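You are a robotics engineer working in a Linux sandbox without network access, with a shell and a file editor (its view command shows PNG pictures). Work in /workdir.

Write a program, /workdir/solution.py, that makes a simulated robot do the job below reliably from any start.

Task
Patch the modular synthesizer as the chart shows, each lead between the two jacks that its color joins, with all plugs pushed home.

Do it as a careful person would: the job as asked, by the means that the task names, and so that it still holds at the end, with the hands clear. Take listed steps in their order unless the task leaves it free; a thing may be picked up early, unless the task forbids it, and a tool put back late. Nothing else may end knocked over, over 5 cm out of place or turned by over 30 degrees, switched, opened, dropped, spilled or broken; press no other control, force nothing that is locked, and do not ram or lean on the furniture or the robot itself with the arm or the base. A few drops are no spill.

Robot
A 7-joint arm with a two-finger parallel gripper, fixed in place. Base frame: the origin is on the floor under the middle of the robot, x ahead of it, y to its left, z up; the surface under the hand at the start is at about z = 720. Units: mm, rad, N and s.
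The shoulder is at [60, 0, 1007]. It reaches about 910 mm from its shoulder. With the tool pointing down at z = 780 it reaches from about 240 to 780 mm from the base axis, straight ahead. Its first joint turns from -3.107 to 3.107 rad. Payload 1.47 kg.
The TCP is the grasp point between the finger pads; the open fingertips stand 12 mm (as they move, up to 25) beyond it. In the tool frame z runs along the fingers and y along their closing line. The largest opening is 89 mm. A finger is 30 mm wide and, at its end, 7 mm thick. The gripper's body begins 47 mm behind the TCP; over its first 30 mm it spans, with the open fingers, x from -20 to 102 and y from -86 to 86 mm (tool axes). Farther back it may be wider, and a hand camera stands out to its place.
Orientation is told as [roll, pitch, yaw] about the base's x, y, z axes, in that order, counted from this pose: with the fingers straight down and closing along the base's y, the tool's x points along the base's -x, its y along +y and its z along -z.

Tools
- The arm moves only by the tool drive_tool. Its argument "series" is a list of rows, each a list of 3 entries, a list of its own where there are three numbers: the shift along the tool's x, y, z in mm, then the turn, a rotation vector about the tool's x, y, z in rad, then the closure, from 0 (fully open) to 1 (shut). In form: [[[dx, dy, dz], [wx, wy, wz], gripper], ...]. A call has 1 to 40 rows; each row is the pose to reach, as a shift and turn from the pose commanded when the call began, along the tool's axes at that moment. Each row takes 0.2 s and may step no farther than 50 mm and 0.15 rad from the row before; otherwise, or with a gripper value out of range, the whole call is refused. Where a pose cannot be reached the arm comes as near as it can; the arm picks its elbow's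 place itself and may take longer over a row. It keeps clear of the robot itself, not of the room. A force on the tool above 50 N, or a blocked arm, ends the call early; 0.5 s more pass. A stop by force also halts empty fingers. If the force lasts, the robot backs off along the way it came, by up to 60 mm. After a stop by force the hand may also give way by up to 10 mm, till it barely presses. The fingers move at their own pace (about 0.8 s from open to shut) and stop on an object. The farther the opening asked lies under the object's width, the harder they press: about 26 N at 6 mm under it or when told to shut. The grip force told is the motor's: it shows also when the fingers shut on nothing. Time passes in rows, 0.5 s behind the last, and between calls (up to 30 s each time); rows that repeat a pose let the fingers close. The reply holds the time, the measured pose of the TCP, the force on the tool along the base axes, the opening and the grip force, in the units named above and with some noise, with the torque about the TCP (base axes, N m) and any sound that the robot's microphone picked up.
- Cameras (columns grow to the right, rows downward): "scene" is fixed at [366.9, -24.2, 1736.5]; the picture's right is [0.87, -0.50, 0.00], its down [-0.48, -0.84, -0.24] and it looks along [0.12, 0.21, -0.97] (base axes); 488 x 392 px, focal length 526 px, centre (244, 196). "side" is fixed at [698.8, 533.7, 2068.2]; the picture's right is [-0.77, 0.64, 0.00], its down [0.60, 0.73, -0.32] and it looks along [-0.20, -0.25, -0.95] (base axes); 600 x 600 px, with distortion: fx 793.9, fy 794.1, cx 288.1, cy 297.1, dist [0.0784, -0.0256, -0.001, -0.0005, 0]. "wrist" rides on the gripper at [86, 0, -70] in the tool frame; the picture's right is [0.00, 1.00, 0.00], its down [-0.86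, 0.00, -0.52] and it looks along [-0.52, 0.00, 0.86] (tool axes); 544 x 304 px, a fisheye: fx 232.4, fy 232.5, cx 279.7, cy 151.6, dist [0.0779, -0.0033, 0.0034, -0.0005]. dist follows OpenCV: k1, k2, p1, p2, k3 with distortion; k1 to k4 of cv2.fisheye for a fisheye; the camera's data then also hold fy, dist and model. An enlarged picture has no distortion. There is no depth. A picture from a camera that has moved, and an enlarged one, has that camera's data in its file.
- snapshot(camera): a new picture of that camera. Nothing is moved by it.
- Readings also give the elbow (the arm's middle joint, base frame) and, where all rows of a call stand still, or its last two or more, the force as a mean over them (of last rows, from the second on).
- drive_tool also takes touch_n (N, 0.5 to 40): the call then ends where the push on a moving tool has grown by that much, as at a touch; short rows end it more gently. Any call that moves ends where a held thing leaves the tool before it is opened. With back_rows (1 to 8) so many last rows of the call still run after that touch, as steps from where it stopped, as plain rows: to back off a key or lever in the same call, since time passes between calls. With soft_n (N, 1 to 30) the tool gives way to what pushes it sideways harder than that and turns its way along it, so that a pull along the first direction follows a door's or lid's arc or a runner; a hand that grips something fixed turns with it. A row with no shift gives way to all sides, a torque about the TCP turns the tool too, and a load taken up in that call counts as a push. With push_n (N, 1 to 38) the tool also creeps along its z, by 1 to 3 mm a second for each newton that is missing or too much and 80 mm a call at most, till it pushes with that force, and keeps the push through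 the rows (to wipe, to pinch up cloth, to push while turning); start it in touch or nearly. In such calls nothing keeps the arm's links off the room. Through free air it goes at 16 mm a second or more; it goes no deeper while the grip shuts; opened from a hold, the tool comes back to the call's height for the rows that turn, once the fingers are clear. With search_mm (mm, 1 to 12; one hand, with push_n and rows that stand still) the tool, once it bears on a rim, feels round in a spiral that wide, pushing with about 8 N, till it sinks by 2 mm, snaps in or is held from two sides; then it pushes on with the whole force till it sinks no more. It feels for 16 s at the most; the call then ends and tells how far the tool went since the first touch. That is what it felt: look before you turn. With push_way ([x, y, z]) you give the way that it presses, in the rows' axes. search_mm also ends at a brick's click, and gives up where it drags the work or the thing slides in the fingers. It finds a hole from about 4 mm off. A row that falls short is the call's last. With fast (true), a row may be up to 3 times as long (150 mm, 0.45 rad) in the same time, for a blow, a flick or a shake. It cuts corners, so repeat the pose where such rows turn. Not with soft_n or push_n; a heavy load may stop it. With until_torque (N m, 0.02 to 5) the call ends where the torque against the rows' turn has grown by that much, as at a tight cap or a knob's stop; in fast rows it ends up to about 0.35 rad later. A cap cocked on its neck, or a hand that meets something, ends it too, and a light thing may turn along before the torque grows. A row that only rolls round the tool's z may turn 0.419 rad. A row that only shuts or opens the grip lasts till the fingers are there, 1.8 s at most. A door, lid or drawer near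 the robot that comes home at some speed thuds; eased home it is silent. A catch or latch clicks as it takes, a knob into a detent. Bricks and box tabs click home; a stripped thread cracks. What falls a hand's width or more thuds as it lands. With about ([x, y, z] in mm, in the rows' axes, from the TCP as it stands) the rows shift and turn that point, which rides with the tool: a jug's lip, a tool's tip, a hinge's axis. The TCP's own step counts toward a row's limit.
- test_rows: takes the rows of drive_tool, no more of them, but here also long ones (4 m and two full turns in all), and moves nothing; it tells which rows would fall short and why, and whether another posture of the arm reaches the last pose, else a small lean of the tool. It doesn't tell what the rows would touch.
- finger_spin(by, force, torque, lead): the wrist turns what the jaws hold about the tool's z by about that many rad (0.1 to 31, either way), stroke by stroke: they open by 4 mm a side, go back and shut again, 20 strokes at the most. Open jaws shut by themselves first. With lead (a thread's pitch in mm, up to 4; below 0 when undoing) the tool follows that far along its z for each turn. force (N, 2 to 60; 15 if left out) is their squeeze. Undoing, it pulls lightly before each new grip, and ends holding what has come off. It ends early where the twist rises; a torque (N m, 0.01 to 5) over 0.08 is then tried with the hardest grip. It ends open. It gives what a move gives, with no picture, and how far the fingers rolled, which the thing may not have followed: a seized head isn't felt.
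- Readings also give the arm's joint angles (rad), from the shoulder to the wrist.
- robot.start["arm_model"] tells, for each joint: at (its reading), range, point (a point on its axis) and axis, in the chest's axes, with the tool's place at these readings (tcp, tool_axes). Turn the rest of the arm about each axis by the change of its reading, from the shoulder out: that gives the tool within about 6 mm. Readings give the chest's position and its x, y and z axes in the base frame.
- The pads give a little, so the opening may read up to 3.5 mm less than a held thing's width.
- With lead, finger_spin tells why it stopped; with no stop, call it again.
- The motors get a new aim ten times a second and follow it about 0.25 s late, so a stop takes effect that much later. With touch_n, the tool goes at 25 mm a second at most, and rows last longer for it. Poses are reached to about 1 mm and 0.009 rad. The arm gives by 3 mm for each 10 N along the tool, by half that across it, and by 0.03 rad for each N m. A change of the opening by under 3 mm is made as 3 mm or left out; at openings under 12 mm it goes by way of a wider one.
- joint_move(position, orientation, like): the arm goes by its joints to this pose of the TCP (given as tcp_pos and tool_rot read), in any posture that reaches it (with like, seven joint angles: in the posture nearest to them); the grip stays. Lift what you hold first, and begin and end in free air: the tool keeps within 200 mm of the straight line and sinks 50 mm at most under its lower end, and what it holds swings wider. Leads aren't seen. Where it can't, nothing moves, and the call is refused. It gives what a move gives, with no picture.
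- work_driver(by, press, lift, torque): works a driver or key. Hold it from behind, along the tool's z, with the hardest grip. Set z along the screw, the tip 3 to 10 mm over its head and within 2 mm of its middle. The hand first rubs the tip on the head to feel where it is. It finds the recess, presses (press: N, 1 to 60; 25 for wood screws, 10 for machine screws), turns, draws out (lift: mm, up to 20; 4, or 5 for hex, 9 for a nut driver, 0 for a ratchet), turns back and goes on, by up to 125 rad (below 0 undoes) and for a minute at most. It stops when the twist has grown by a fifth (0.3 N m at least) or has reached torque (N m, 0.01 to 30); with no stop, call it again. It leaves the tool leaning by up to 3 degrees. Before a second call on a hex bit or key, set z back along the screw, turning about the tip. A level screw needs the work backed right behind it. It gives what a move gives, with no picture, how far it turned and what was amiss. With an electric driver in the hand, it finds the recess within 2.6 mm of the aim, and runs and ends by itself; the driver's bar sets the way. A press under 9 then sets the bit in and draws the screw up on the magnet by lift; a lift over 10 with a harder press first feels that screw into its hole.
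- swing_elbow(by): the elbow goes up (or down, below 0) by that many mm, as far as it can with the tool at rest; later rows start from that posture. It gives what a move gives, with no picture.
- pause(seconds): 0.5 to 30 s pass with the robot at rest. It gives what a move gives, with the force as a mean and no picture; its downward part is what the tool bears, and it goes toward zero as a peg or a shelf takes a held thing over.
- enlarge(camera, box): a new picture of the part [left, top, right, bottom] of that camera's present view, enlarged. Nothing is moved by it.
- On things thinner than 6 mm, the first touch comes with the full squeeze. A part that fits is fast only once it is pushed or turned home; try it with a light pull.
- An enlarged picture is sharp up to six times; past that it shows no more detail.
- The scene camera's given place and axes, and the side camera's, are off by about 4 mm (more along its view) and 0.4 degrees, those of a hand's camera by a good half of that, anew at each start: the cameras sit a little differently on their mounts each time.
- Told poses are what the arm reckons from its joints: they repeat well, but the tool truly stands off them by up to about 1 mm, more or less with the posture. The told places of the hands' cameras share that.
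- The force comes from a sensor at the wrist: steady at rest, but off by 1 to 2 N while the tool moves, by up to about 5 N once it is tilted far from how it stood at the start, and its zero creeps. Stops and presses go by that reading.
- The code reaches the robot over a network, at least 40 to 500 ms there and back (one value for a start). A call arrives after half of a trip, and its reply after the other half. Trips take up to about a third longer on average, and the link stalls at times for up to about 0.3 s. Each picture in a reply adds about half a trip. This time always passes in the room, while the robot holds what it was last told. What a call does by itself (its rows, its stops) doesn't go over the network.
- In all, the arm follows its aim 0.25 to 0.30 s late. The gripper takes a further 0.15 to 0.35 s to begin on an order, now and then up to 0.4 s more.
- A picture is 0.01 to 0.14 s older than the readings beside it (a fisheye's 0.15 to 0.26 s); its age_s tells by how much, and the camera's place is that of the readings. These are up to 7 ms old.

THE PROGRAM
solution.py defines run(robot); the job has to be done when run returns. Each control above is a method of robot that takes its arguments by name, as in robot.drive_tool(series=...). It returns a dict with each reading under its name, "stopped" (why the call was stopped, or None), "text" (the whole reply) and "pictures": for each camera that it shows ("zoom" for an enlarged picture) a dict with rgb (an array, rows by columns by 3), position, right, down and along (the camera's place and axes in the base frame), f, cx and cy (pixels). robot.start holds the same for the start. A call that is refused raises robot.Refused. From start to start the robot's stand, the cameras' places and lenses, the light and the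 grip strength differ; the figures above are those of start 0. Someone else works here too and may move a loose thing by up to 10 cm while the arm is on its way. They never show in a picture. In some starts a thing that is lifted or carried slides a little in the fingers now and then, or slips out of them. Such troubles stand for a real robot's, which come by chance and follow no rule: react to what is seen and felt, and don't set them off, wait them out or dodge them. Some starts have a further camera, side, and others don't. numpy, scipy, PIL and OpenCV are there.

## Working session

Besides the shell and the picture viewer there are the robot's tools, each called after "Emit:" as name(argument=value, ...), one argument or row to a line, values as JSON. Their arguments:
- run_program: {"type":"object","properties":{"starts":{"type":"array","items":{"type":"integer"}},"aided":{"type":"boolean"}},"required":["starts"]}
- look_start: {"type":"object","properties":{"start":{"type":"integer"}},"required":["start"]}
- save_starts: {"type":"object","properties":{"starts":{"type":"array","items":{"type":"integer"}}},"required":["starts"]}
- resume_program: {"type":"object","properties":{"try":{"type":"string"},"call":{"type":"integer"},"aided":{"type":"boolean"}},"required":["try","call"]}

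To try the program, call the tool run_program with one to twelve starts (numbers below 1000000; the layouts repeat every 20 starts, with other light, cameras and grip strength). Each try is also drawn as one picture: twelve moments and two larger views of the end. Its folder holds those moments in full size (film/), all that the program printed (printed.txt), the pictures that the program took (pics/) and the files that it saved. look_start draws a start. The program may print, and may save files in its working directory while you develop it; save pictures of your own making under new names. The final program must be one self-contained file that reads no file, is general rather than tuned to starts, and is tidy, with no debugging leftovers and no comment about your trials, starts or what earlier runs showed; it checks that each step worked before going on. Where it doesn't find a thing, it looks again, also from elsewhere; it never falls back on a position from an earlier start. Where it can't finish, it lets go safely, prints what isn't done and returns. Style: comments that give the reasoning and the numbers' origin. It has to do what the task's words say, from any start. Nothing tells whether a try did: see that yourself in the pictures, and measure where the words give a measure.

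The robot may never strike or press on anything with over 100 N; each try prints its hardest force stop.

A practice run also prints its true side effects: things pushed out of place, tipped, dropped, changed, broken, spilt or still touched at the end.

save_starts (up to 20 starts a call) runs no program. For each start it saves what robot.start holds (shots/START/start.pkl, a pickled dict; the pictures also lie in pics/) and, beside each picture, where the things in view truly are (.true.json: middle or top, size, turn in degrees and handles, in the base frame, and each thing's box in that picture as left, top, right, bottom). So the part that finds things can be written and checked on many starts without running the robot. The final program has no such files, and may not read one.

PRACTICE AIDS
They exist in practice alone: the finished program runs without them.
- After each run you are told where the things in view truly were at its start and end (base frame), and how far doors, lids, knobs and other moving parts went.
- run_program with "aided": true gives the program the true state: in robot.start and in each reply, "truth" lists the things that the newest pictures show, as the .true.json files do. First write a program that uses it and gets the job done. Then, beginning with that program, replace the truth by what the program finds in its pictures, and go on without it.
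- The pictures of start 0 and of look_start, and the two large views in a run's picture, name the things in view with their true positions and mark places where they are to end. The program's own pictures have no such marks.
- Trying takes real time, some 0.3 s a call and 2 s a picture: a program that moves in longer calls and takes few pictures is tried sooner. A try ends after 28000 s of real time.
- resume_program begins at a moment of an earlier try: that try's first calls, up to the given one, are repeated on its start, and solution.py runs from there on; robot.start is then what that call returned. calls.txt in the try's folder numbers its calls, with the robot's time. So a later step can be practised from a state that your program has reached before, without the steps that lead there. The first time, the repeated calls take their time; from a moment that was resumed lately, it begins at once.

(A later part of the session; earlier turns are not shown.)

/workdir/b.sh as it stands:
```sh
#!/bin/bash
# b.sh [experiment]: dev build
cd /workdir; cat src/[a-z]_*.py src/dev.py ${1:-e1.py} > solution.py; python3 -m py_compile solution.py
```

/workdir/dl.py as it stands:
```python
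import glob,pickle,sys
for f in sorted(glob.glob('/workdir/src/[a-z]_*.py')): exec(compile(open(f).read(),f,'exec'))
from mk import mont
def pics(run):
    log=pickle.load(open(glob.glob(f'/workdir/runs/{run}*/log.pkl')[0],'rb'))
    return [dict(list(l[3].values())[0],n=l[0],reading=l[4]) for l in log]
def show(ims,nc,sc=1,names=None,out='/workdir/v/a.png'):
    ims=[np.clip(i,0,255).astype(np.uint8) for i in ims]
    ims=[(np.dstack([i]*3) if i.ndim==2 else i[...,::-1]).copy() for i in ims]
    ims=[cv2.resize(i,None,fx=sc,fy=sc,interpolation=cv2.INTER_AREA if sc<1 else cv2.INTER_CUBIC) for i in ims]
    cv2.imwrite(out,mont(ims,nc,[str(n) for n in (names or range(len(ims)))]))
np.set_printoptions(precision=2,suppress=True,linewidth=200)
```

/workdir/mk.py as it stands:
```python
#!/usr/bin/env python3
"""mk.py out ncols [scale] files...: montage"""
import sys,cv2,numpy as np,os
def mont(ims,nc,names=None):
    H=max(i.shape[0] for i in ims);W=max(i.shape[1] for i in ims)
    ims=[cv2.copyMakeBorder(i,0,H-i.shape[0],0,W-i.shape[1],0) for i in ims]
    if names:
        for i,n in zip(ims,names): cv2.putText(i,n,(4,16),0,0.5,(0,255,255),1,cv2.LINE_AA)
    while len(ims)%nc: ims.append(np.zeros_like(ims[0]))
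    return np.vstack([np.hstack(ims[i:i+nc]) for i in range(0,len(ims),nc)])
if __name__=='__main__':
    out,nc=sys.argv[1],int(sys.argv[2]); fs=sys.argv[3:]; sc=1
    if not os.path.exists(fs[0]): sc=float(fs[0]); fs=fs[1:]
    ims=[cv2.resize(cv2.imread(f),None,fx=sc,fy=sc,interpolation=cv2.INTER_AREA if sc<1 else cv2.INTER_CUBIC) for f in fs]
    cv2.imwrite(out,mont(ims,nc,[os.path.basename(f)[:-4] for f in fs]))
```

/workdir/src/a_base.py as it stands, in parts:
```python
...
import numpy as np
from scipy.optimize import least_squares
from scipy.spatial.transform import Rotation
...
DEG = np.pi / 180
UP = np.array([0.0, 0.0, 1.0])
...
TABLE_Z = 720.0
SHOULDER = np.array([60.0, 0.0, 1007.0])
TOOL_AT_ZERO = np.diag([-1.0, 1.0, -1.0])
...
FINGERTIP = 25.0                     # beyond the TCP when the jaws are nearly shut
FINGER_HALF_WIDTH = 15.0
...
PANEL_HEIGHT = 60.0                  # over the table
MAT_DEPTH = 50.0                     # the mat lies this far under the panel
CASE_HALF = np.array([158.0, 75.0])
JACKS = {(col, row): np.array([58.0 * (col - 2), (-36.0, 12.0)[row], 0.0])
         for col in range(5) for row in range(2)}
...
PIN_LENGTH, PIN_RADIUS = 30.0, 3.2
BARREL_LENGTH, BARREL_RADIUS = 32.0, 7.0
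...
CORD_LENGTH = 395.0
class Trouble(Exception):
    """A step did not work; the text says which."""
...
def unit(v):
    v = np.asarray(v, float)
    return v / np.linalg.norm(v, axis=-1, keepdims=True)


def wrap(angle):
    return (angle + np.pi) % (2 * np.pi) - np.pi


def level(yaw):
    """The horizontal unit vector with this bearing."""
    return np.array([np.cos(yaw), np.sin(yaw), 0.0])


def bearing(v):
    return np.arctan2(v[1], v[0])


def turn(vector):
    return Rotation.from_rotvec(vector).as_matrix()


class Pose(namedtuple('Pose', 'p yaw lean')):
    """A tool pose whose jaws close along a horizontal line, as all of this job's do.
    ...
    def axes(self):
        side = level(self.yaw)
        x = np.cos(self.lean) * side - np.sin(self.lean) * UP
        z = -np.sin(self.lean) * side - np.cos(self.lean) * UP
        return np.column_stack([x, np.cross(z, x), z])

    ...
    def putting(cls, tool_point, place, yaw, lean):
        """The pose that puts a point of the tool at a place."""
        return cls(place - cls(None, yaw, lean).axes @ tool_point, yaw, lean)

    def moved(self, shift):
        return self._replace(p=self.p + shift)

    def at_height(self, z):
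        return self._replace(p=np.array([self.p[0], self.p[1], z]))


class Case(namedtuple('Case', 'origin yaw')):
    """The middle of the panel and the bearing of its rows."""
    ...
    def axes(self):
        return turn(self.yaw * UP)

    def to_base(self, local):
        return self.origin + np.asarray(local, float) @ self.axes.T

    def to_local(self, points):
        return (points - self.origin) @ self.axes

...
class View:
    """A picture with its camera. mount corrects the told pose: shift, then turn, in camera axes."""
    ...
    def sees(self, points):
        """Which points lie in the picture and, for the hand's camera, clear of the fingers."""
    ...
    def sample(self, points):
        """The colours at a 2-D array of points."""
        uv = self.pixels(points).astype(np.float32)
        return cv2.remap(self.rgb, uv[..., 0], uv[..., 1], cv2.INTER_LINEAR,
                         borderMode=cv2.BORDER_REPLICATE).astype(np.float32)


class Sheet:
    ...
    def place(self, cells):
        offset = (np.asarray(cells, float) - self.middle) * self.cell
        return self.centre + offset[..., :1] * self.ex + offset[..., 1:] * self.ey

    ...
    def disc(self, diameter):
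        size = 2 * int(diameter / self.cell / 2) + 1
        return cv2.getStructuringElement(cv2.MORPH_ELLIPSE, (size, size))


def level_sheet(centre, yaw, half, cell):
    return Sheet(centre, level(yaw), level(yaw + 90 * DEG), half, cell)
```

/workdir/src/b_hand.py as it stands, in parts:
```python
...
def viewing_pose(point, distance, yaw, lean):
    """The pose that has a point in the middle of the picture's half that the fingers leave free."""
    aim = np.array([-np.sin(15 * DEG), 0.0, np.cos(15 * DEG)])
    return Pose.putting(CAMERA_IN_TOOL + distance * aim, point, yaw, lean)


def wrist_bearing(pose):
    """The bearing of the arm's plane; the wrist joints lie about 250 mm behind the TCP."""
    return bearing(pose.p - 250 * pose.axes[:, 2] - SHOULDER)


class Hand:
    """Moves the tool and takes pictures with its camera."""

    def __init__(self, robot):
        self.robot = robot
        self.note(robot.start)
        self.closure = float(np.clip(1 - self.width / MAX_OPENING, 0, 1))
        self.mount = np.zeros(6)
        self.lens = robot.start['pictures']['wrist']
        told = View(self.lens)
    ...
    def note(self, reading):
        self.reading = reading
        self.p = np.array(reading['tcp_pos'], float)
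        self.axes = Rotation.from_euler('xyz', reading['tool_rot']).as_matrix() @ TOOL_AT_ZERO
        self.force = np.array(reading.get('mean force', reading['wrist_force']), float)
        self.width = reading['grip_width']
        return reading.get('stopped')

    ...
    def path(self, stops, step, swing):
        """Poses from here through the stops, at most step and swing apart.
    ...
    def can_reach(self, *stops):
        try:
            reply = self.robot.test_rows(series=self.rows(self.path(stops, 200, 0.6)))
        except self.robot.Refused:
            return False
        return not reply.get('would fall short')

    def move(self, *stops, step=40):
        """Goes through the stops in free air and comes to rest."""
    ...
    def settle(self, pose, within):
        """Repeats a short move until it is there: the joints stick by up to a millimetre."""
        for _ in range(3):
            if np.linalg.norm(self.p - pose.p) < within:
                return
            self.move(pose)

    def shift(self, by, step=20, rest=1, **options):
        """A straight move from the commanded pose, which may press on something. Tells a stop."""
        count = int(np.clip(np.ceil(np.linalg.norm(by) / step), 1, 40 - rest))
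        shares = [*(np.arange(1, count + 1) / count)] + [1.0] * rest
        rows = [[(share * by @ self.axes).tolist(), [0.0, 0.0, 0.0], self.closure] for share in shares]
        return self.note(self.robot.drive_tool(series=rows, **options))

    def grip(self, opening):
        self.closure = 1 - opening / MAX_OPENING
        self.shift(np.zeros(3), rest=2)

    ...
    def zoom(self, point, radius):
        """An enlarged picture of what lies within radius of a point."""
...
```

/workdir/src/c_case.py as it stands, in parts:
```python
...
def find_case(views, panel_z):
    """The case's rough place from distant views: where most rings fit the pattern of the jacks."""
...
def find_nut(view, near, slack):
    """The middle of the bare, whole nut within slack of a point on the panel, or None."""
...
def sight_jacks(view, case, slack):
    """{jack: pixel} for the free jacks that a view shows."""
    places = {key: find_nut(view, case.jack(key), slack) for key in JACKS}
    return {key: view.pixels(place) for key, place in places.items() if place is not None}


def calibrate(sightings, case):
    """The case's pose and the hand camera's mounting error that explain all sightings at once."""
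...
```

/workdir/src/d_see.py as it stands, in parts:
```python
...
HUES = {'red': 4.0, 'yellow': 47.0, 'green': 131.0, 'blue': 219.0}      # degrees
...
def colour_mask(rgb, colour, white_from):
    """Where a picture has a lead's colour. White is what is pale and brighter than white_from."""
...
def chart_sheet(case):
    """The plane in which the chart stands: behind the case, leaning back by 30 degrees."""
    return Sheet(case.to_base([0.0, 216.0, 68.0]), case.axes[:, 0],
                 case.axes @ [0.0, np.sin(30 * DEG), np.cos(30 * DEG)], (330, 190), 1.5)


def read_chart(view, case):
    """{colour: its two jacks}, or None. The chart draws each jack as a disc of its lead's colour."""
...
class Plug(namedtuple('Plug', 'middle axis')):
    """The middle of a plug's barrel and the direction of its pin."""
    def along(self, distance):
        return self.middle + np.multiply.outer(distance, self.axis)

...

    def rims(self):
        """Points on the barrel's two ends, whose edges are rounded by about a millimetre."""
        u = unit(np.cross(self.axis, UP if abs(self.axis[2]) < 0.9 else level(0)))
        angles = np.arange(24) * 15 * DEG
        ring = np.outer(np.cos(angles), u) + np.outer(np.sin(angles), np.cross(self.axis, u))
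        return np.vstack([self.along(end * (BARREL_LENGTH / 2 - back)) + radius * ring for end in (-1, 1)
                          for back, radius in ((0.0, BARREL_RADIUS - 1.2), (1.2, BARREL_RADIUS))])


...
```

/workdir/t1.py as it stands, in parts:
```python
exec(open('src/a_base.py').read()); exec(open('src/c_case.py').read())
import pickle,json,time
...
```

```bash
cd /workdir/src && python3 - <<'EOF'
s=open('d_see.py').read()
i=s.index("    def rims(self):")
s=s[:i].rstrip()+'''


def silhouette(plug, eye):
    """Points on the outline of the barrel as seen from eye, and the outward direction at each."""
    ahead = (eye - plug.middle) @ plug.axis
    abeam = eye - plug.along(ahead)
    near, across = unit(abeam), unit(np.cross(plug.axis, abeam))
    graze = np.arccos(BARREL_RADIUS / np.linalg.norm(abeam))
    points, normals = [], []
    for side in (-1, 1):
        radial = np.cos(graze) * near + side * np.sin(graze) * across
        for station in np.linspace(-13, 14, 10):
            points.append(plug.along(station) + BARREL_RADIUS * radial)
            normals.append(radial)
    for end, rounding in ((1, 0.1), (-1, 1.2)):          # the rim at the boot is rounded
        # Of an end that faces the eye the far rim shows, but not behind the pin or the boot.
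        facing = end * ahead > BARREL_LENGTH / 2
        for angle in np.array([40, 47, 54, 61, 68] if facing else [5, 18, 31, 44, 57]) * DEG:
            for side in (-1, 1):
                radial = (-1 if facing else 1) * np.cos(angle) * near + side * np.sin(angle) * across
                point = plug.along(end * (BARREL_LENGTH / 2 - rounding)) + (BARREL_RADIUS - rounding) * radial
                normal = unit(np.cross(point - eye, np.cross(plug.axis, radial)))
                normal *= np.sign(normal @ (radial + end * plug.axis))
                points.append(point + rounding * normal)
                normals.append(normal)
    return np.array(points), np.array(normals)


def likeness(rgb, colour):
    """A measure that falls from a barrel to whatever is behind it, and mixes as light does."""
    if colour == 'white':
        return rgb.mean(-1)
    return rgb @ np.cos((HUES[colour] - np.array([0, 120, 240])) * DEG)


def fit_plug(view, colour, plug, expected, hidden=None):
    """Fits a barrel to the edges round a guess. Gives the plug and the share of edges that agree.

    One picture tells little about range and slope, so expected(plug) lists what is known
    besides: (derivative by shift and turn, error, standard deviation). hidden(points)
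    tells which points of the outline cannot be seen.
    """
    for reach in (3.0, 2.0, 1.2, 0.8):
        points, normals = silhouette(plug, view.position)
        if hidden:
            shown = ~hidden(points)
            points, normals = points[shown], normals[shown]
        offsets = np.arange(-reach - 0.4, reach + 0.45, 0.1)
        tangents = unit(np.cross(normals, points - view.position))
        lines = points[:, None] + offsets[:, None] * normals[:, None]
        profiles = np.mean([likeness(view.sample(lines + slide * tangents[:, None]), colour)
                            for slide in (-0.4, 0.0, 0.4)], 0)
        fall = np.maximum(-np.gradient(gaussian_filter1d(profiles, 1.5, axis=1), axis=1), 0)[:, 2:-2] + 1e-6
        peak = fall.max(1, keepdims=True)
        near_peak = np.abs(np.arange(fall.shape[1]) - fall.argmax(1)[:, None]) < 5
        weights = np.maximum(fall - 0.6 * peak, 0) * near_peak
        edges = weights @ offsets[2:-2] / weights.sum(1)
        clear = peak[:, 0] > 0.15 * np.median(peak)
        slopes = np.hstack([normals, np.cross(points - plug.middle, normals)])
        known = [*expected(plug), (np.r_[0, 0, 0, plug.axis], 0.0, 0.01)]
        step = np.zeros(6)
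        for tolerance in reach * np.array([1.0, 0.5, 0.25, 0.25]):
            weight = clear / np.sqrt(1 + ((edges - slopes @ step) / tolerance) ** 2) / 0.2
            step = np.linalg.lstsq(np.vstack([slopes * weight[:, None], [d / sd for d, _, sd in known]]),
                                   np.r_[edges * weight, [-error / sd for _, error, sd in known]], rcond=None)[0]
        plug = Plug(plug.middle + step[:3], turn(step[3:]) @ plug.axis)
    return plug, np.mean(clear & (np.abs(edges - slopes @ step) < 0.35))


def lying_at(z):
    """What to expect of a plug on a level surface; it may lie on a cord or lean on an edge."""
    return lambda plug: [(np.r_[UP, 0, 0, 0], plug.middle[2] - z, 4.0),
                         (np.r_[0, 0, 0, np.cross(plug.axis, UP)], plug.axis[2], 0.1)]


def pin_evidence(view, plug, colour):
    """Above zero where the pin is at the end that plug says: the other has a black boot and a cord."""
    across = np.outer(np.linspace(-1, 1, 7), unit(np.cross(plug.axis, plug.middle - view.position)))

    def patch(end, first, last, half_width):
        stations = end * (BARREL_LENGTH / 2 + np.linspace(first, last, 8))
        return view.sample(plug.along(stations)[:, None] + half_width * across)

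    barrel = patch(1, -24, -8, 3).max(2).mean()
    shine = [np.percentile(patch(end, 4, 8, 2).mean(2), 80) for end in (1, -1)]
    cord = [colour_mask(patch(end, 12, 17, 3), colour, 0.85 * barrel).any(1).mean() for end in (1, -1)]
    return np.log((shine[0] + 5) / (shine[1] + 5)) + (0.3 if colour == 'white' else 0.8) * (cord[1] - cord[0])


def find_plugs(view, colour, sheet):
    """The plugs of a colour that lie at about a level sheet's height."""
    rgb, seen = view.sample(sheet.points), view.sees(sheet.points)
    if not seen.any():
        return []
    ground = np.median(rgb.max(2)[seen])
    whole = cv2.erode(seen.astype(np.uint8), sheet.disc(3), borderValue=0)
    plugs = []
    for white_from in ground * np.array([1.35, 1.6, 1.15, 2.1] if colour == 'white' else [0]):
        # Opening drops the cords (4 mm) and leaves the barrels (14 mm).
        mask = cv2.morphologyEx(colour_mask(rgb, colour, white_from) * seen, cv2.MORPH_OPEN, sheet.disc(5.5))
        mask &= cv2.dilate(cv2.morphologyEx(mask, cv2.MORPH_OPEN, sheet.disc(9.5)), sheet.disc(3))
        for contour in cv2.findContours(mask, cv2.RETR_EXTERNAL, cv2.CHAIN_APPROX_NONE)[0]:
            middle, size, angle = cv2.minAreaRect(contour)
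            width, length = np.sort(size) * sheet.cell
            if not (10.5 < width < 23 and 19 < length < 50 and 1.3 < length / width < 3.3
                    and cv2.contourArea(contour) > 0.75 * size[0] * size[1]
                    and whole[contour[:, 0, 1], contour[:, 0, 0]].all()):
                continue
            angle = angle * DEG + (90 * DEG if size[0] < size[1] else 0)
            plug = Plug(sheet.place(middle), np.cos(angle) * sheet.ex + np.sin(angle) * sheet.ey)
            evidence = pin_evidence(view, plug, colour)
            plug, agreed = fit_plug(view, colour, plug._replace(axis=np.copysign(1, evidence) * plug.axis),
                                    lying_at(sheet.centre[2]))
            if (agreed > 0.6 and pin_evidence(view, plug, colour) > 0.15
                    and all(np.linalg.norm(other.middle - plug.middle) > 10 for other in plugs)):
                plugs.append(plug)
    return plugs


'''
open('d_see.py','w').write(s)
s=open('a_base.py').read()
s=s.replace("from scipy.optimize","from scipy.ndimage import gaussian_filter1d\nfrom scipy.optimize")
open('a_base.py','w').write(s)
EOF
cd /workdir; cat > t3.py <<'EOF'
from dl import *
import time
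for run,o,m in [('014_start0',[487.9,275.9,780.4],[2.3,1,-3.9,0,0,0]),('014_start2',[523.8,453,780],[.3,-.4,2.2,0,0,0]),('014_start3',[452.3,310.6,780.7],[-1.1,-1.9,-1.2,0,0,0])]:
    P=pics(run); case=Case(np.array(o),-45*DEG); m=np.array(m,float)
    for col,k0,k1,c in [('red',7,17,(-330,-120)),('green',7,16,(-235,-120)),('white',9,15,(-104,-136)),('blue',11,14,(235,-120)),('yellow',11,13,(330,-120))]:
        t=time.time(); s=col[:3]
        for k,half,cell in ((k0,200,1.),(k1,70,.5)):
            v=View(P[k],m,True)
            A=find_plugs(v,col,level_sheet(case.to_base([*c,-43]),case.yaw,(half,half),cell))
            for p in sorted(A,key=lambda p:case.to_local(p.middle)[:2].sum()):
                s+=f' |{np.round(case.to_local(p.along(10)),1)} {(bearing(p.axis)-case.yaw)/DEG:.0f} {p.axis[2]/DEG:.0f} a{fit_plug(v,col,p,lying_at(737))[1]:.1f} {pin_evidence(v,p,col):.1f}'
        print(s,round(time.time()-t,2))
EOF
python3 t3.py
```

```text
red |[-352.8 -118.8  -46.7] -90 -1 a1.0 2.2 |[-307.2 -118.8  -45.9] -90 0 a1.0 2.2 |[-351.8 -119.6  -44.5] -90 6 a1.0 2.2 |[-306.1 -119.9  -45.9] -91 5 a1.0 2.3 0.13
gre |[-257.  -118.7  -44.9] -90 0 a1.0 2.2 |[-211.  -118.8  -47.6] -90 -1 a1.0 2.2 |[-256.6 -120.1  -45.1] -90 8 a1.0 2.2 |[-210.8 -120.3  -46.2] -91 6 a1.0 2.2 0.13
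whi |[-103.7 -158.1  -43. ] 180 1 a0.8 1.2 |[-103.7 -113.2  -43. ] 180 1 a0.9 1.1 |[-103.6 -157.6  -42.3] 180 1 a1.0 1.1 |[-103.4 -113.   -43.2] 180 -1 a0.9 0.9 0.17
blu |[ 211.7 -118.8  -48.1] -90 -2 a1.0 2.3 |[ 257.4 -118.7  -47.3] -90 -2 a1.0 2.3 |[ 212.1 -119.1  -44.6] -90 1 a1.0 2.3 |[ 257.4 -119.2  -44.9] -90 2 a1.0 2.2 0.12
yel |[ 307.9 -118.6  -43.4] -90 2 a1.0 2.2 |[ 353.7 -118.7  -47.2] -89 -3 a1.0 2.2 |[ 308.  -119.7  -44.8] -90 0 a1.0 2.4 |[ 353.3 -119.7  -45. ] -90 0 a1.0 2.3 0.13
red |[-354.6 -119.   -46.7] -90 -1 a1.0 2.2 |[-308.9 -118.9  -45.7] -90 -0 a1.0 2.2 |[-353.4 -119.5  -44.3] -90 5 a1.0 2.3 |[-307.9 -119.7  -45.2] -91 4 a1.0 2.3 0.13
gre |[-258.5 -119.   -47.3] -90 -2 a1.0 2.2 |[-212.6 -119.1  -47.7] -89 -2 a1.0 2.2 |[-258.3 -119.8  -44.7] -90 6 a1.0 2.2 |[-212.4 -120.1  -46.1] -91 5 a1.0 2.1 0.12
whi |[-104.7 -157.6  -43.1] 180 0 a0.9 1.2 |[-104.6 -112.8  -42.8] 180 -1 a1.0 1.2 |[-104.9 -157.3  -42. ] 180 1 a1.0 1.0 |[-104.5 -112.9  -43.6] 180 1 a1.0 0.6 0.16
blu |[ 210.8 -118.   -47.8] -91 -3 a1.0 2.3 |[ 256.5 -117.9  -47.3] -90 -2 a1.0 2.2 |[ 211.9 -119.3  -45.8] -89 4 a1.0 2.3 |[ 257.5 -119.2  -44.9] -90 6 a1.0 2.1 0.13
yel |[ 307.3 -117.9  -45.9] -90 -2 a1.0 2.1 |[ 352.6 -117.9  -46.2] -89 -3 a1.0 2.1 |[ 306.7 -118.5  -44.8] -89 2 a1.0 2.4 |[ 352.2 -118.4  -44.2] -90 3 a1.0 2.3 0.12
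red |[-353.9 -118.2  -45.9] -90 -2 a1.0 2.3 |[-308.3 -118.3  -45.7] -90 -1 a1.0 2.3 |[-352.8 -119.6  -44.5] -90 5 a1.0 2.3 |[-307.3 -119.8  -45.2] -91 3 a1.0 2.3 0.12
gre |[-257.9 -118.5  -46.3] -90 -1 a1.0 2.3 |[-212.  -118.6  -47.6] -90 -2 a1.0 2.3 |[-257.4 -119.   -44.9] -90 6 a1.0 2.3 |[-211.6 -119.3  -45.8] -91 5 a1.0 2.2 0.12
whi |[-104.2 -157.6  -44.7] 180 -0 a0.7 1.2 |[-103.4 -112.6  -42.7] 180 0 a0.9 1.2 |[-103.9 -156.8  -41.1] 180 1 a1.0 1.0 |[-103.4 -112.5  -42.7] 180 1 a1.0 0.7 0.18
blu |[ 212.  -118.3  -47.6] -91 -2 a1.0 2.3 |[ 257.7 -118.5  -48.2] -90 -2 a1.0 2.3 |[ 212.7 -119.4  -44.4] -89 3 a1.0 2.3 |[ 258.2 -119.5  -44.2] -90 3 a1.0 2.2 0.12
yel |[ 308.6 -118.4  -46.4] -90 -2 a1.0 2.2 |[ 354.1 -118.5  -46.7] -90 -2 a1.0 2.2 |[ 307.3 -118.7  -44.7] -90 1 a1.0 2.4 |[ 352.6 -118.8  -44.7] -90 2 a1.0 2.3 0.11
```

```bash
cd /workdir/src && cat > e_plan.py <<'EOF'
# ---------------------------------------------------------------- grasps and room

# A lying plug has to end upright. The hand takes it leaning back by 60 degrees and puts it
# in leaning forward by 30: any flatter, the wrist would meet the mat or the arm's limits.
PICK_LEAN = -60 * DEG
PICK_OPENING = 28.0                  # 7 mm of play on each side of a barrel
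FINGER_CORNER = np.array([-FINGER_HALF_WIDTH, 0.0, FINGERTIP])   # the lowest point at PICK_LEAN
FINGER_END = np.array([0.0, 0.0, FINGERTIP])
CORNER_BEHIND = 4.0                  # behind the barrel's middle, which centres the pads' touch on it
CRUISE = 125.0                       # TCP over the panel; upright cords arch to about 80


def box_points(xs, half_width, zs):
    return np.stack(np.meshgrid(np.linspace(*xs, 5), np.linspace(-half_width, half_width, 7),
                                np.linspace(*zs, 2 + int((zs[1] - zs[0]) / 15))), -1).reshape(-1, 3)


# Fingers, their links, the camera and the wrist, in tool axes, with the jaws at PICK_OPENING.
HAND_POINTS = np.vstack([box_points((-15, 15), 23, (0, 25)), box_points((-16, 16), 36, (-25, 0)),
                         box_points((-20, 20), 62, (-77, -25)), box_points((20, 102), 30, (-100, -58)),
                         box_points((-46, 46), 46, (-260, -77))])


def leaning_grasp(plug):
    return Pose.putting(FINGER_CORNER, plug.along(-CORNER_BEHIND) - BARREL_RADIUS * UP, bearing(plug.axis), PICK_LEAN)


def upright_grasp(plug, yaw):
    return Pose.putting(FINGER_END, plug.middle - BARREL_RADIUS * UP, yaw, 0.0)


def winding(pose):
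    """About how far the last joint is turned from the middle of its range."""
    return wrap(pose.yaw - wrist_bearing(pose))


def gap_to_plugs(case, pose, jacks, height):
    """The least distance from the hand to what stands this high in these jacks."""
    points = case.to_local(pose.p + HAND_POINTS @ pose.axes.T)
    points[:, 2] = np.maximum(points[:, 2] - height, 0)
    return min([np.linalg.norm(points - JACKS[key], axis=1).min() - BARREL_RADIUS for key in jacks], default=np.inf)


def gap_to_furniture(case, pose):
    """The least distance from the hand to the case with its 8 mm knobs, or to the chart."""
    x, y, z = case.to_local(pose.p + HAND_POINTS @ pose.axes.T).T
    to_case = np.linalg.norm(np.maximum([np.abs(x) - CASE_HALF[0], np.abs(y) - CASE_HALF[1], z - 8], 0), axis=0)
    before_chart = (216 - y) * np.cos(30 * DEG) + (z - 68) * np.sin(30 * DEG)
    to_chart = np.linalg.norm(np.maximum([np.abs(x) - 220, before_chart, z - 205], 0), axis=0)
    return min(to_case.min(), to_chart.min())


class MatMap:
    """What the pictures last showed on the mat: bare mat, or a cord of which colour."""

    UNKNOWN, BARE = -2, -1

    def __init__(self, case):
        self.case = case
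        self.sheet = level_sheet(case.to_base([0.0, -35.0, 2.0 - MAT_DEPTH]), case.yaw, (430, 200), 1.5)
        self.shows = np.full(self.sheet.points.shape[:2], self.UNKNOWN)
        local = case.to_local(self.sheet.points)
        self.under_case = np.all(np.abs(local[..., :2]) < CASE_HALF + 3, -1)

    def update(self, view):
        rgb, seen = view.sample(self.sheet.points), view.sees(self.sheet.points) & ~self.under_case
        rgb = cv2.GaussianBlur(rgb, (0, 0), 0.6)
        saturation = cv2.cvtColor(rgb, cv2.COLOR_RGB2HSV)[..., 1]
        greyish = seen & (saturation < 0.12)
        if greyish.sum() < 500:
            return
        mat = np.median(rgb[greyish], 0)
        relative = rgb / mat
        brightness = relative.mean(2)
        # Shadows keep the mat's tint; the bench's differs by about a fifth.
        bare = (np.ptp(relative, axis=2) < 0.13 * brightness) & (brightness > 0.35) & (brightness < 1.4)
        shows = np.where(bare, self.BARE, self.UNKNOWN)
        for index, colour in enumerate(COLOURS):
            near = cv2.dilate(colour_mask(rgb, colour, 1.4 * mat.max()), self.sheet.disc(5)) > 0
            shows[near & (shows == self.UNKNOWN)] = index
        self.shows[seen] = shows[seen]

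    def room(self, moving_colour, plugs):
        """A function that tells how far points are from anything but the lead that is to move."""
        free = ((self.shows == self.BARE) | (self.shows == COLOURS.index(moving_colour))).astype(np.uint8)
        free = cv2.morphologyEx(free, cv2.MORPH_CLOSE, np.ones((2, 2), np.uint8))     # single grainy cells
        for plug in plugs:
            ends = np.round(self.sheet.cells(plug.along(np.array([-22.0, 42.0])))).astype(int)
            cv2.line(free, ends[0].tolist(), ends[1].tolist(), 0, int(12 / self.sheet.cell))
        distance = cv2.distanceTransform(np.pad(free, 1), cv2.DIST_L2, 5) * self.sheet.cell

        def at(points):
            cells = np.clip(np.round(self.sheet.cells(points)).astype(int) + 1, 0, np.array(distance.shape[::-1]) - 1)
            return distance[cells[..., 1], cells[..., 0]]
        return at


EOF
cat > f_job.py <<'EOF'
# ---------------------------------------------------------------- the job

class Job:
    def __init__(self, robot):
        self.robot = robot
        self.hand = Hand(robot)
        self.case = self.mat = self.patch = None
        self.loose = {colour: [] for colour in COLOURS}      # where lying plugs were last seen
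        self.filled = {}                                     # jack: colour of the plug in it

    @property
    def resting_z(self):
        """The height of the axis of a plug that lies on the mat."""
        return self.case.origin[2] - MAT_DEPTH + BARREL_RADIUS

    # ---- getting about

    def route(self, pose):
        """Stops that lead to a pose over everything that stands on the bench."""
        here, cruise = self.hand.pose, self.case.origin[2] + CRUISE
        return [here.at_height(max(here.p[2], cruise)), pose.at_height(max(pose.p[2], cruise)), pose]

    def tidy_posture(self):
        """Brings the elbow back over the shoulder; long series of turns let it wander."""
        place = self.case.to_base([0.0, -120.0, 220.0])
        yaw = bearing(place - SHOULDER)
        orientation = Rotation.from_matrix(Pose(place, yaw, 0.0).axes @ TOOL_AT_ZERO).as_euler('xyz')
        self.hand.move(self.route(self.hand.pose)[0])
        try:
            self.hand.note(self.robot.joint_move(position=place.tolist(), orientation=orientation.tolist(),
                                                 like=[yaw, 0.0, 0.0, 1.8, 0.0, 1.5, 0.0]))
        except self.robot.Refused:
            self.hand.move(*self.route(Pose(place, yaw, 0.0)))

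    def look(self, point, radius, distance, swing=0.0, lean=-15 * DEG):
        """An enlarged picture of a point's surroundings, or None where the arm cannot get it."""
        for extra in (0.0, -20 * DEG, 20 * DEG):
            pose = viewing_pose(point, distance, bearing(point - SHOULDER) + swing, lean + extra)
            if gap_to_furniture(self.case, pose) > 25 and self.hand.can_reach(*self.route(pose)):
                self.hand.move(*self.route(pose))
                return self.hand.zoom(point, radius)
        return None

    # ---- the survey

    def survey(self):
        self.case = find_case([View(p) for p in self.robot.start['pictures'].values()], TABLE_Z + PANEL_HEIGHT)
        if self.case is None:
            raise Trouble('the synthesizer was not found')
        self.hand.grip(PICK_OPENING)
        self.tidy_posture()
        sightings = []
        for swing, lean in ((-135, 25), (-70, 0), (0, -20), (70, 0), (135, 25)):
            view = self.look(self.case.to_base([0.0, -12.0, 0.0]), 135, 240, swing * DEG, lean * DEG)
            seen = sight_jacks(view, self.case, 16) if view else {}
            if len(seen) >= 4:
                sightings.append((view, seen))
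                self.case, self.hand.mount, misfit = calibrate(sightings, self.case)
        if len(sightings) < 3 or misfit > 1.0:
            raise Trouble('the jacks could not be measured')
        print('case', self.case, self.hand.mount, misfit)
        for swing, lean in ((0, -50), (25, -35), (-25, -35)):
            view = self.look(chart_sheet(self.case).centre, 240, 400, swing * DEG, lean * DEG)
            self.patch = view and read_chart(view, self.case)
            if self.patch:
                break
        else:
            raise Trouble('the chart could not be read')
        self.mat = MatMap(self.case)
        for x, y in ((-270.0, -80.0), (270.0, -80.0), (0.0, -140.0)):
            self.look_over(self.case.to_base([x, y, BARREL_RADIUS - MAT_DEPTH]))

    def look_over(self, point, swing=0.0):
        """Renews the map and the list of lying plugs round a point."""
        view = self.look(point, 165, 340, swing)
        if view is None:
            return
        self.mat.update(view)
        sheet = level_sheet(point, self.case.yaw, (240, 240), 1.0)
        for colour in COLOURS:
            found = [plug for plug in find_plugs(view, colour, sheet) if not self.is_in_jack(view, plug)]
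            unseen = [plug for plug in self.loose[colour] if not view.sees(plug.along(np.array([-32.0, 32.0]))).all()
                      and all(np.linalg.norm(plug.middle - other.middle) > 12 for other in found)]
            self.loose[colour] = (found + unseen)[:2 - list(self.filled.values()).count(colour)]
        print('loose', {c: [(np.round(self.case.to_local(p.middle)).tolist(), round(wrap(bearing(p.axis) - self.case.yaw) / DEG)) for p in l] for c, l in self.loose.items() if l})

    def is_in_jack(self, view, plug):
        sight = unit(plug.middle - view.position)
        return any(np.linalg.norm(np.cross(self.case.jack(key) + BARREL_LENGTH / 2 * UP - view.position, sight)) < 12
                   for key in self.filled)

    # ---- taking a plug

    def takes_leaning(self, plug):
        """Whether the hand has room and reach for the leaning grasp."""
        grasp = leaning_grasp(plug)
        return (gap_to_furniture(self.case, grasp) > 8 and gap_to_plugs(self.case, grasp, self.filled, 80) > 8
                and abs(winding(grasp)) < 150 * DEG
                and np.linalg.norm(grasp.p - 250 * grasp.axes[:, 2] - SHOULDER) < 660
                and self.hand.can_reach(*self.route(grasp)))

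    def other_plugs(self, plug):
        return [other for plugs in self.loose.values() for other in plugs
                if np.linalg.norm(other.middle - plug.middle) > 10]

    def staging_place(self, colour, plug, jack):
        """The nearest bare place on the mat where the plug can be laid for the leaning grasp."""
        room = self.mat.room(colour, self.other_plugs(plug))
        places = self.mat.sheet.points[::5, ::5].reshape(-1, 3) + (BARREL_RADIUS - 2) * UP
        anchors = [self.case.jack(key) for key, c in self.filled.items() if c == colour]
        options = []
        for yaw in np.arange(24) * 15 * DEG + self.case.yaw:
            axis = level(yaw)
            # Room for the boot, the fingers, the barrel's front and the pin.
            spare = np.min([room(places + station * axis) - need
                            for station, need in ((-26, 10), (-4, 24), (18, 12), (42, 8))], 0)
            cost = (0.5 * np.linalg.norm(places - plug.middle, axis=1) + np.linalg.norm(places - jack, axis=1)
                    + 50 * abs(wrap(yaw - bearing(plug.axis))) - 8 * np.minimum(spare, 6))
            fits = spare > 0
            for anchor in anchors:
                fits &= np.linalg.norm(places - 26 * axis - anchor, axis=1) < CORD_LENGTH - 130
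            options += [(c, Plug(place, axis)) for c, place in zip(cost[fits], places[fits])]
        options.sort(key=lambda option: option[0])
        refused = []
        for _, option in options:
            if any(option.axis @ other.axis > 0.99 and np.linalg.norm(option.middle - other.middle) < 35 for other in refused):
                continue
            grasp = leaning_grasp(option)
            if gap_to_furniture(self.case, grasp) < 25 or gap_to_plugs(self.case, grasp, self.filled, 80) < 20:
                continue
            # A released plug turns a little, so the grasp has to work to either side too.
            if all(self.takes_leaning(option._replace(axis=turn(by * DEG * UP) @ option.axis)) for by in (-8, 8)):
                return option
            refused.append(option)
        raise Trouble(f'there is no room to turn the {colour} plug')

    def close_look(self, colour, plug):
        """The plug as it is seen now, from just over it."""
        view = self.hand.zoom(plug.middle, 55)
        found = find_plugs(view, colour, level_sheet(plug.middle, bearing(plug.axis), (60, 45), 0.5))
        found = [other for other in found if np.linalg.norm(other.middle - plug.middle) < 20 and other.axis @ plug.axis > 0.9]
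        if not found:
            raise Trouble(f'the {colour} plug is no longer where it lay')
        seen = min(found, key=lambda other: np.linalg.norm(other.middle - plug.middle))
        print('close', np.round(self.case.to_local(seen.middle), 1), round(wrap(bearing(seen.axis) - self.case.yaw) / DEG, 1), round(seen.axis[2] / DEG, 1))
        if abs(seen.middle[2] - self.resting_z) < 6:         # as near as its size in a picture tells
            sight = seen.middle - view.position
            seen = Plug(seen.middle + sight * (self.resting_z - seen.middle[2]) / sight[2], level(bearing(seen.axis)))
        return seen

    def grasp(self, colour, plug, grasp_of):
        """Looks again from over the plug, feels for the ground beside it and shuts. Gives the plug in tool axes."""
        self.hand.move(*self.route(grasp_of(plug).moved(50 * UP)))
        plug = self.close_look(colour, plug)
        grasp = grasp_of(plug)
        self.hand.move(grasp.moved(25 * UP), grasp.moved(7 * UP), step=15)
        self.hand.settle(grasp.moved(7 * UP), 1.2)
        self.hand.shift(-12 * UP, step=1.0, rest=0, touch_n=2.5)
        ground = self.hand.p[2] - grasp.p[2]
        print('ground', round(ground, 1))
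        self.hand.shift(1.0 * UP)
        self.hand.grip(0)
        if abs(self.hand.width - 2 * BARREL_RADIUS) > 1.5:
            raise Trouble(f'the jaws shut to {self.hand.width} mm, which is not a barrel')
        middle = plug.middle + min(ground, 1.5) * UP
        return Plug((middle - self.hand.p) @ self.hand.axes * [1, 0, 1], unit(plug.axis @ self.hand.axes * [1, 0, 1]))

    def turn_on_mat(self, colour, plug, jack):
        """Lays a plug where the leaning grasp can take it."""
        target = self.staging_place(colour, plug, jack)
        print('stage', np.round(self.case.to_local(target.middle)), round(wrap(bearing(target.axis) - self.case.yaw) / DEG))
        by = wrap(bearing(target.axis) - bearing(plug.axis))
        flip = min((0.0, np.pi), key=lambda f: abs(winding(upright_grasp(plug, bearing(plug.axis) + f + by / 2))))
        self.grasp(colour, plug, lambda p: upright_grasp(p, bearing(p.axis) + flip))
        down = upright_grasp(target, bearing(target.axis) + flip)
        here = self.hand.pose
        # Coming in pin first leaves the cord trailing straight behind.
        entry = down.moved(30 * UP - 35 * target.axis)
        stops = [here.moved(30 * UP), entry]
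        if min(gap_to_furniture(self.case, pose) for pose in self.hand.path(stops, 20, 0.2)) < 30:
            stops = self.route(entry)
        self.hand.move(*stops, down.moved(14 * UP - 15 * target.axis), down.moved(10 * UP), step=25)
        self.hand.shift(-16 * UP, step=1.5, rest=0, touch_n=2.5)
        self.hand.shift(1.0 * UP)
        self.hand.grip(PICK_OPENING)
        self.hand.shift(40 * UP)
        self.loose[colour] = [target] + [other for other in self.loose[colour] if other is not plug]
        return target

    # ---- putting it in

    def insertion_yaw(self, held, key):
        """From which side to lean in: clear of the upright plugs, and without twisting the cord much."""
        jack, lean = self.case.jack(key), np.arctan2(held.axis[0], held.axis[2])

        def deep(yaw):
            return Pose.putting(held.tip, jack - 22 * UP, yaw, lean)

        def cost(yaw):
            gaps = [gap_to_plugs(self.case, deep(yaw), self.filled, height) for height in (44, 80)]
            return (abs(winding(deep(yaw)) - winding(self.hand.pose)) * 6 + 100 * (gaps[0] < 5) - min(gaps[1], 25)
                    + 40 * max(abs(winding(deep(yaw))) - 140 * DEG, 0))

        for yaw in sorted(self.case.yaw + np.array([-15, -30, -45, -59, -121, -135, -150, -165]) * DEG, key=cost):
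            upright = Pose.putting(FINGER_END, jack + BARREL_LENGTH * UP, yaw, 0.0)
            if self.hand.can_reach(*self.route(deep(yaw)), upright):
                return yaw
        raise Trouble(f'jack {key} is out of reach')

    def insert(self, colour, held, key):
        jack, lean = self.case.jack(key), np.arctan2(held.axis[0], held.axis[2])
        self.hand.zoom(self.hand.p + self.hand.axes @ held.along(10), 42)
        self.hand.shift(40 * UP)
        self.hand.zoom(self.hand.p + self.hand.axes @ held.along(10), 42)
        yaw = self.insertion_yaw(held, key)
        print('held', held, 'yaw', round(wrap(yaw - self.case.yaw) / DEG))

        def over(height):
            return Pose.putting(held.tip, jack + height * UP, yaw, lean)

        here = self.hand.pose
        high = over(95)
        self.hand.move(here.at_height(self.case.origin[2] + 70), Pose(here.at_height(high.p[2] + 15).p, here.yaw, 0.0), high, step=30)
        self.hand.zoom(self.hand.p + self.hand.axes @ held.along(10), 42)
        self.hand.move(over(30), step=20)
        view = self.hand.zoom(jack + 25 * UP, 55)
        nut = find_nut(view, jack, 8)
        print('nut', None if nut is None else np.round(nut - jack, 2))
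        if nut is not None:
            jack = nut
        self.hand.move(over(5), step=10)
        self.hand.settle(over(5), 0.7)
        for radius, angle in [(0, 0)] + [(2.2, a) for a in range(0, 360, 60)] + [(4.2, a) for a in range(0, 360, 30)]:
            if radius:
                self.hand.shift(4 * UP)
                self.hand.move(over(4).moved(radius * level(yaw + angle * DEG)))
            self.hand.shift(-17 * UP, step=1.0, rest=0, touch_n=3.0)
            tip = self.hand.p + self.hand.axes @ held.tip - jack
            print('tip', np.round(tip @ turn(yaw * UP), 1))
            if tip[2] < -5:
                break
            self.hand.zoom(jack + 15 * UP, 40)
        else:
            raise Trouble('no entry')
        self.hand.shift(-(26 + tip[2]) * UP, step=1.5, rest=0, touch_n=8.0)
        tip = self.hand.p + self.hand.axes @ held.tip
        print('tip', np.round((tip - jack) @ turn(yaw * UP), 1))
        self.hand.grip(24)
        self.filled[key] = colour
        self.push_home(key, tip + (PIN_LENGTH + BARREL_LENGTH) * UP, yaw)

    def push_home(self, key, shoulder, yaw):
        """Shuts on the boot and presses on the barrel's shoulder: the pads' friction gives only 20 N."""
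        self.hand.move(Pose.putting(FINGER_END, shoulder + 4 * UP, yaw, 0.0), step=10)
        self.hand.grip(0)
        home = False
        for force in (22, 32, 38):
            # Giving way sideways matters: a side load binds the pin.
            self.hand.shift(np.zeros(3), rest=15, push_n=force, soft_n=1)
            left = self.hand.p[2] - FINGERTIP - BARREL_LENGTH - self.case.origin[2]
            home = 'snap' in str(self.hand.reading.get('heard', '')) or left < 0.8
            print('push', force, round(left, 1), self.hand.reading.get('heard'))
            if home:
                break
        self.hand.shift(np.zeros(3), rest=8, push_n=2, soft_n=1)
        self.hand.grip(24)
        self.hand.shift(70 * UP)
        if not home:
            raise Trouble(f'the plug in jack {key} did not go home')
        self.hand.grip(PICK_OPENING)

    # ---- the whole

    def find(self, colour):
        """The lying plugs of a colour, freshly seen."""
        wanted = 2 - list(self.filled.values()).count(colour)
        if self.loose[colour]:
            self.look_over(np.mean([plug.middle for plug in self.loose[colour]], 0))
        for x, y in ((0.0, -140.0), (-270.0, -80.0), (270.0, -80.0)):
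            if len(self.loose[colour]) >= wanted:
                break
            self.look_over(self.case.to_base([x, y, BARREL_RADIUS - MAT_DEPTH]))
        if not self.loose[colour]:
            raise Trouble(f'no loose {colour} plug is in sight')
        return self.loose[colour]

    def plug_one(self, colour):
        plugs = self.find(colour)
        # The plug that lies farther out goes first, to the jack nearer the other: that drags the least.
        plug = max(plugs, key=lambda p: np.linalg.norm(p.middle - self.case.origin))
        other = min(plugs, key=lambda p: np.linalg.norm(p.middle - self.case.origin))
        key = min((k for k in self.patch[colour] if k not in self.filled),
                  key=lambda k: np.linalg.norm(self.case.jack(k) - other.middle))
        print('=====', colour, key)
        for _ in range(3):
            if self.takes_leaning(plug):
                break
            target = self.turn_on_mat(colour, plug, self.case.jack(key))
            plug = min(self.find(colour), key=lambda p: np.linalg.norm(p.middle - target.middle))
        else:
            raise Trouble(f'the {colour} plug would not lie right')
        held = self.grasp(colour, plug, leaning_grasp)
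        self.loose[colour] = [p for p in self.loose[colour] if p is not plug]
        self.insert(colour, held, key)


EOF
cat > dev.py <<'EOF'
import pickle, time, traceback, builtins, sys
_out=None
def print(*a,**k):
    global _out
    if _out is None: _out=open('out.txt','w')
    builtins.print(*a,file=_out); _out.flush()
np.set_printoptions(precision=2,suppress=True,linewidth=200)
class Spy:
    """dev only: logs calls"""
    def __init__(s, robot):
        s._r=robot; s.start=robot.start; s.Refused=robot.Refused; s.n=0; s.log=[]; s.lastp=None; s.job=None
    def __getattr__(s,name):
        f=getattr(s._r,name)
        def g(**k):
            s.n+=1
            try: r=f(**k)
            except s.Refused as e:
                print(f'   #{s.n} {name} REFUSED {e}'); raise
            if name in('snapshot','enlarge'):
                s.log.append((s.n,name,k,r['pictures'],s.lastp))
                print(f'   #{s.n} {name} pic{len(s.log)-1} {sys._getframe(2).f_code.co_name}')
            elif name=='test_rows':
                print(f"   #{s.n} test {str(r.get('would fall short'))[:150]}")
            else:
                s.lastp={a:b for a,b in r.items() if a not in('pictures','text')}
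                p=np.array(r['tcp_pos'])
                if s.job is not None and s.job.case is not None: p=s.job.case.to_local(p)
                print(f"   #{s.n} {sys._getframe(1).f_code.co_name} n={len(k.get('series',[]))} {({a:b for a,b in k.items() if a not in ('series','position','orientation','like')} or '')} t={r['t']} p={np.round(p,1)} F={np.round(r.get('mean force',r['wrist_force']),1)} w={r['grip_width']} q={np.round(r['joint angles'],1)} {r.get('heard','')} {(r['stopped'] or '')[:70]}")
            return r
        return g
def run(robot):
    spy=Spy(robot)
    try: body(spy)
    except Exception:
        print(traceback.format_exc()); builtins.print(traceback.format_exc()[-300:])
    finally:
        pickle.dump(spy.log,open('log.pkl','wb'))
        if spy.job is not None and spy.job.case is not None: pickle.dump((tuple(spy.job.case),spy.job.hand.mount),open('cal.pkl','wb'))
EOF
cat > ../e1.py <<'EOF'
def body(robot):
    job=Job(robot); robot.job=job
    job.survey()
    for colour in ['white','blue','green','yellow','red']:
        for _ in range(2):
            job.plug_one(colour)
        job.look(job.case.origin,190,330)
EOF
cd ..; ./b.sh
```

```text
(no output)
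```

Emit:
run_program(
  starts=[0],
)

```text
start 0: the program ran to its end; ended at 40 s after 29 calls; force stops 0; side effects: none; picture: runs/015_start0/film.png
truly, at the start (base frame, mm): red patch lead middle [268.0, 522.0, 732.0]; red patch plug middle [154.0, 441.0, 737.0], turned -45.0 degrees; red patch plug middle [186.0, 409.0, 737.0], turned -45.0 degrees; yellow patch lead middle [734.0, 56.0, 732.0]; yellow patch plug middle [621.0, -26.0, 737.0], turned -45.0 degrees; yellow patch plug middle [653.0, -58.0, 737.0], turned -45.0 degrees; green patch lead middle [335.0, 455.0, 732.0]; green patch plug middle [222.0, 374.0, 737.0], turned -45.0 degrees; green patch plug middle [254.0, 342.0, 737.0], turned -45.0 degrees; blue patch lead middle [667.0, 123.0, 732.0]; blue patch plug middle [554.0, 41.0, 737.0], turned -45.0 degrees; blue patch plug middle [586.0, 10.0, 737.0], turned -45.0 degrees; white patch lead middle [415.0, 156.0, 732.0]; white patch plug middle [302.0, 237.0, 737.0], turned -145.0 degrees; white patch plug middle [334.0, 269.0, 737.0], turned 62.0 degrees; modular synthesizer case middle [488.0, 276.0, 759.0], turned -45.0 degrees
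truly, at the end (base frame, mm): red patch lead middle [268.0, 522.0, 732.0]; red patch plug middle [154.0, 441.0, 737.0], turned -45.0 degrees; red patch plug middle [186.0, 409.0, 737.0], turned -45.0 degrees; yellow patch lead middle [734.0, 56.0, 732.0]; yellow patch plug middle [621.0, -26.0, 737.0], turned -45.0 degrees; yellow patch plug middle [653.0, -58.0, 737.0], turned -45.0 degrees; green patch lead middle [335.0, 455.0, 732.0]; green patch plug middle [222.0, 374.0, 737.0], turned -45.0 degrees; green patch plug middle [254.0, 342.0, 737.0], turned -45.0 degrees; blue patch lead middle [667.0, 123.0, 732.0]; blue patch plug middle [554.0, 41.0, 737.0], turned -45.0 degrees; blue patch plug middle [586.0, 10.0, 737.0], turned -45.0 degrees; white patch lead middle [415.0, 156.0, 732.0]; white patch plug middle [302.0, 237.0, 737.0], turned -145.0 degrees; white patch plug middle [334.0, 269.0, 737.0], turned 62.0 degrees; patch chart middle [660.0, 447.0, 853.0], turned -45.0 degrees
 last):
  File "solution.py", line 1020, in run
    try: body(spy)
         ~~~~^^^^^
  File "solution.py", line 1028, in body
    job.survey()
    ~~~~~~~~~~^^
  File "solution.py", line 749, in survey
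    raise Trouble('the chart could not be read')
<run_path>.Trouble: the chart could not be read
```

```bash
cd /workdir; wc -l src/*.py; cut -c1-220 runs/015_start0/out.txt | head -40; python3 - <<'EOF'
from dl import *
P=pics('015'); show([p['rgb'] for p in P],4,.6)
EOF
```

```text
  186 src/a_base.py
  127 src/b_hand.py
   87 src/c_case.py
  184 src/d_see.py
   38 src/dev.py
   97 src/e_plan.py
  306 src/f_job.py
 1025 total
   #1 shift n=3  t=3.0 p=[-108.5   -9.4  292.5] F=[-0.1 -0.1 -0.1] w=28.5 q=[ 0.8  0.   0.   1.7  0.   1.4 -2.4]  
   #2 move n=2  t=4.0 p=[-108.5   -9.4  292.5] F=[-0.1 -0.1 -0.1] w=28.5 q=[ 0.8  0.   0.   1.7  0.   1.4 -2.4]  
   #3 tidy_posture n=0  t=7.4 p=[  -0.1 -119.7  219.6] F=[ 0.1 -0.3 -0.2] w=28.5 q=[ 0.5 -0.3  0.   2.2  0.   1.2 -0. ]  
   #4 test None
   #5 move n=20  t=12.1 p=[ 23.8 -55.8 160.2] F=[ 0.3 -0.4 -0.3] w=28.5 q=[ 0.3 -0.1  0.   2.3  0.5  0.8  1.7]  
   #6 move n=3  t=13.3 p=[ 24.7 -51.5 157.3] F=[ 0.5 -0.1 -0.1] w=28.5 q=[ 0.3 -0.1  0.1  2.3  0.6  0.7  1.8]  
   #7 enlarge pic0 look
   #8 test None
   #9 move n=13  t=16.7 p=[-23.8 -14.8 162. ] F=[ 0.2 -0.1 -0.4] w=28.5 q=[ 0.4  0.1  0.2  2.  -0.   1.   1.3]  
   #10 enlarge pic1 look
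   #11 test None
   #12 move n=14  t=20.3 p=[-16.4 -88.1 143.1] F=[ 0.4  0.  -0.5] w=28.5 q=[ 0.5 -0.3  0.   2.6  0.   0.5 -0. ]  
   #13 enlarge pic2 look
   #14 test None
   #15 move n=14  t=24.1 p=[ 20.4 -24.8 161.7] F=[ 0.5  0.  -0.4] w=28.5 q=[ 0.7  0.1 -0.1  2.   0.   1.  -1.3]  
   #16 enlarge pic3 look
   #17 test None
   #18 move n=13  t=27.6 p=[-39.8 -37.3 156.4] F=[ 0.2  0.1 -0.5] w=28.5 q=[ 0.8 -0.1  0.   2.4 -0.6  0.7 -1.8]  
   #19 enlarge pic4 look
case Case(origin=array([487.62, 275.67, 781.03]), yaw=np.float64(-0.7866480692975032)) [ 2.35  1.77 -4.39 -0.   -0.    0.  ] 0.15227995610187778
   #20 test None
   #21 move n=23  t=33.1 p=[-35.  -13.3 279.1] F=[ 0.6  0.1 -0.6] w=28.5 q=[ 0.6 -0.4  0.1  2.5  0.4  0.2 -0.4]  
   #22 move n=3  t=34.3 p=[-33.6 -12.3 285.1] F=[ 0.7  0.1 -0.8] w=28.5 q=[ 0.5 -0.4  0.2  2.6  0.4  0.1 -0.3]  
   #23 enlarge pic5 look
   #24 test None
   #25 move n=8  t=36.7 p=[ 47.5  55.7 336.4] F=[ 0.4  0.2 -0.5] w=28.5 q=[ 0.6 -0.  -0.2  1.8  0.5  0.9 -0.9]  
   #26 enlarge pic6 look
   #27 test None
   #28 move n=10  t=39.5 p=[-92.1  76.6 337.1] F=[ 0.6 -0.1 -0.6] w=28.5 q=[ 0.6 -0.   0.2  1.9 -0.5  0.9  0.9]  
   #29 enlarge pic7 look
Traceback (most recent call last):
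  File "solution.py", line 1020, in run
    try: body(spy)
         ~~~~^^^^^
  File "solution.py", line 1028, in body
    job.survey()
    ~~~~~~~~~~^^
  File "solution.py", line 749, in survey
    raise Trouble('the chart could not be read')
<run_path>.Trouble: the chart could not be read
```

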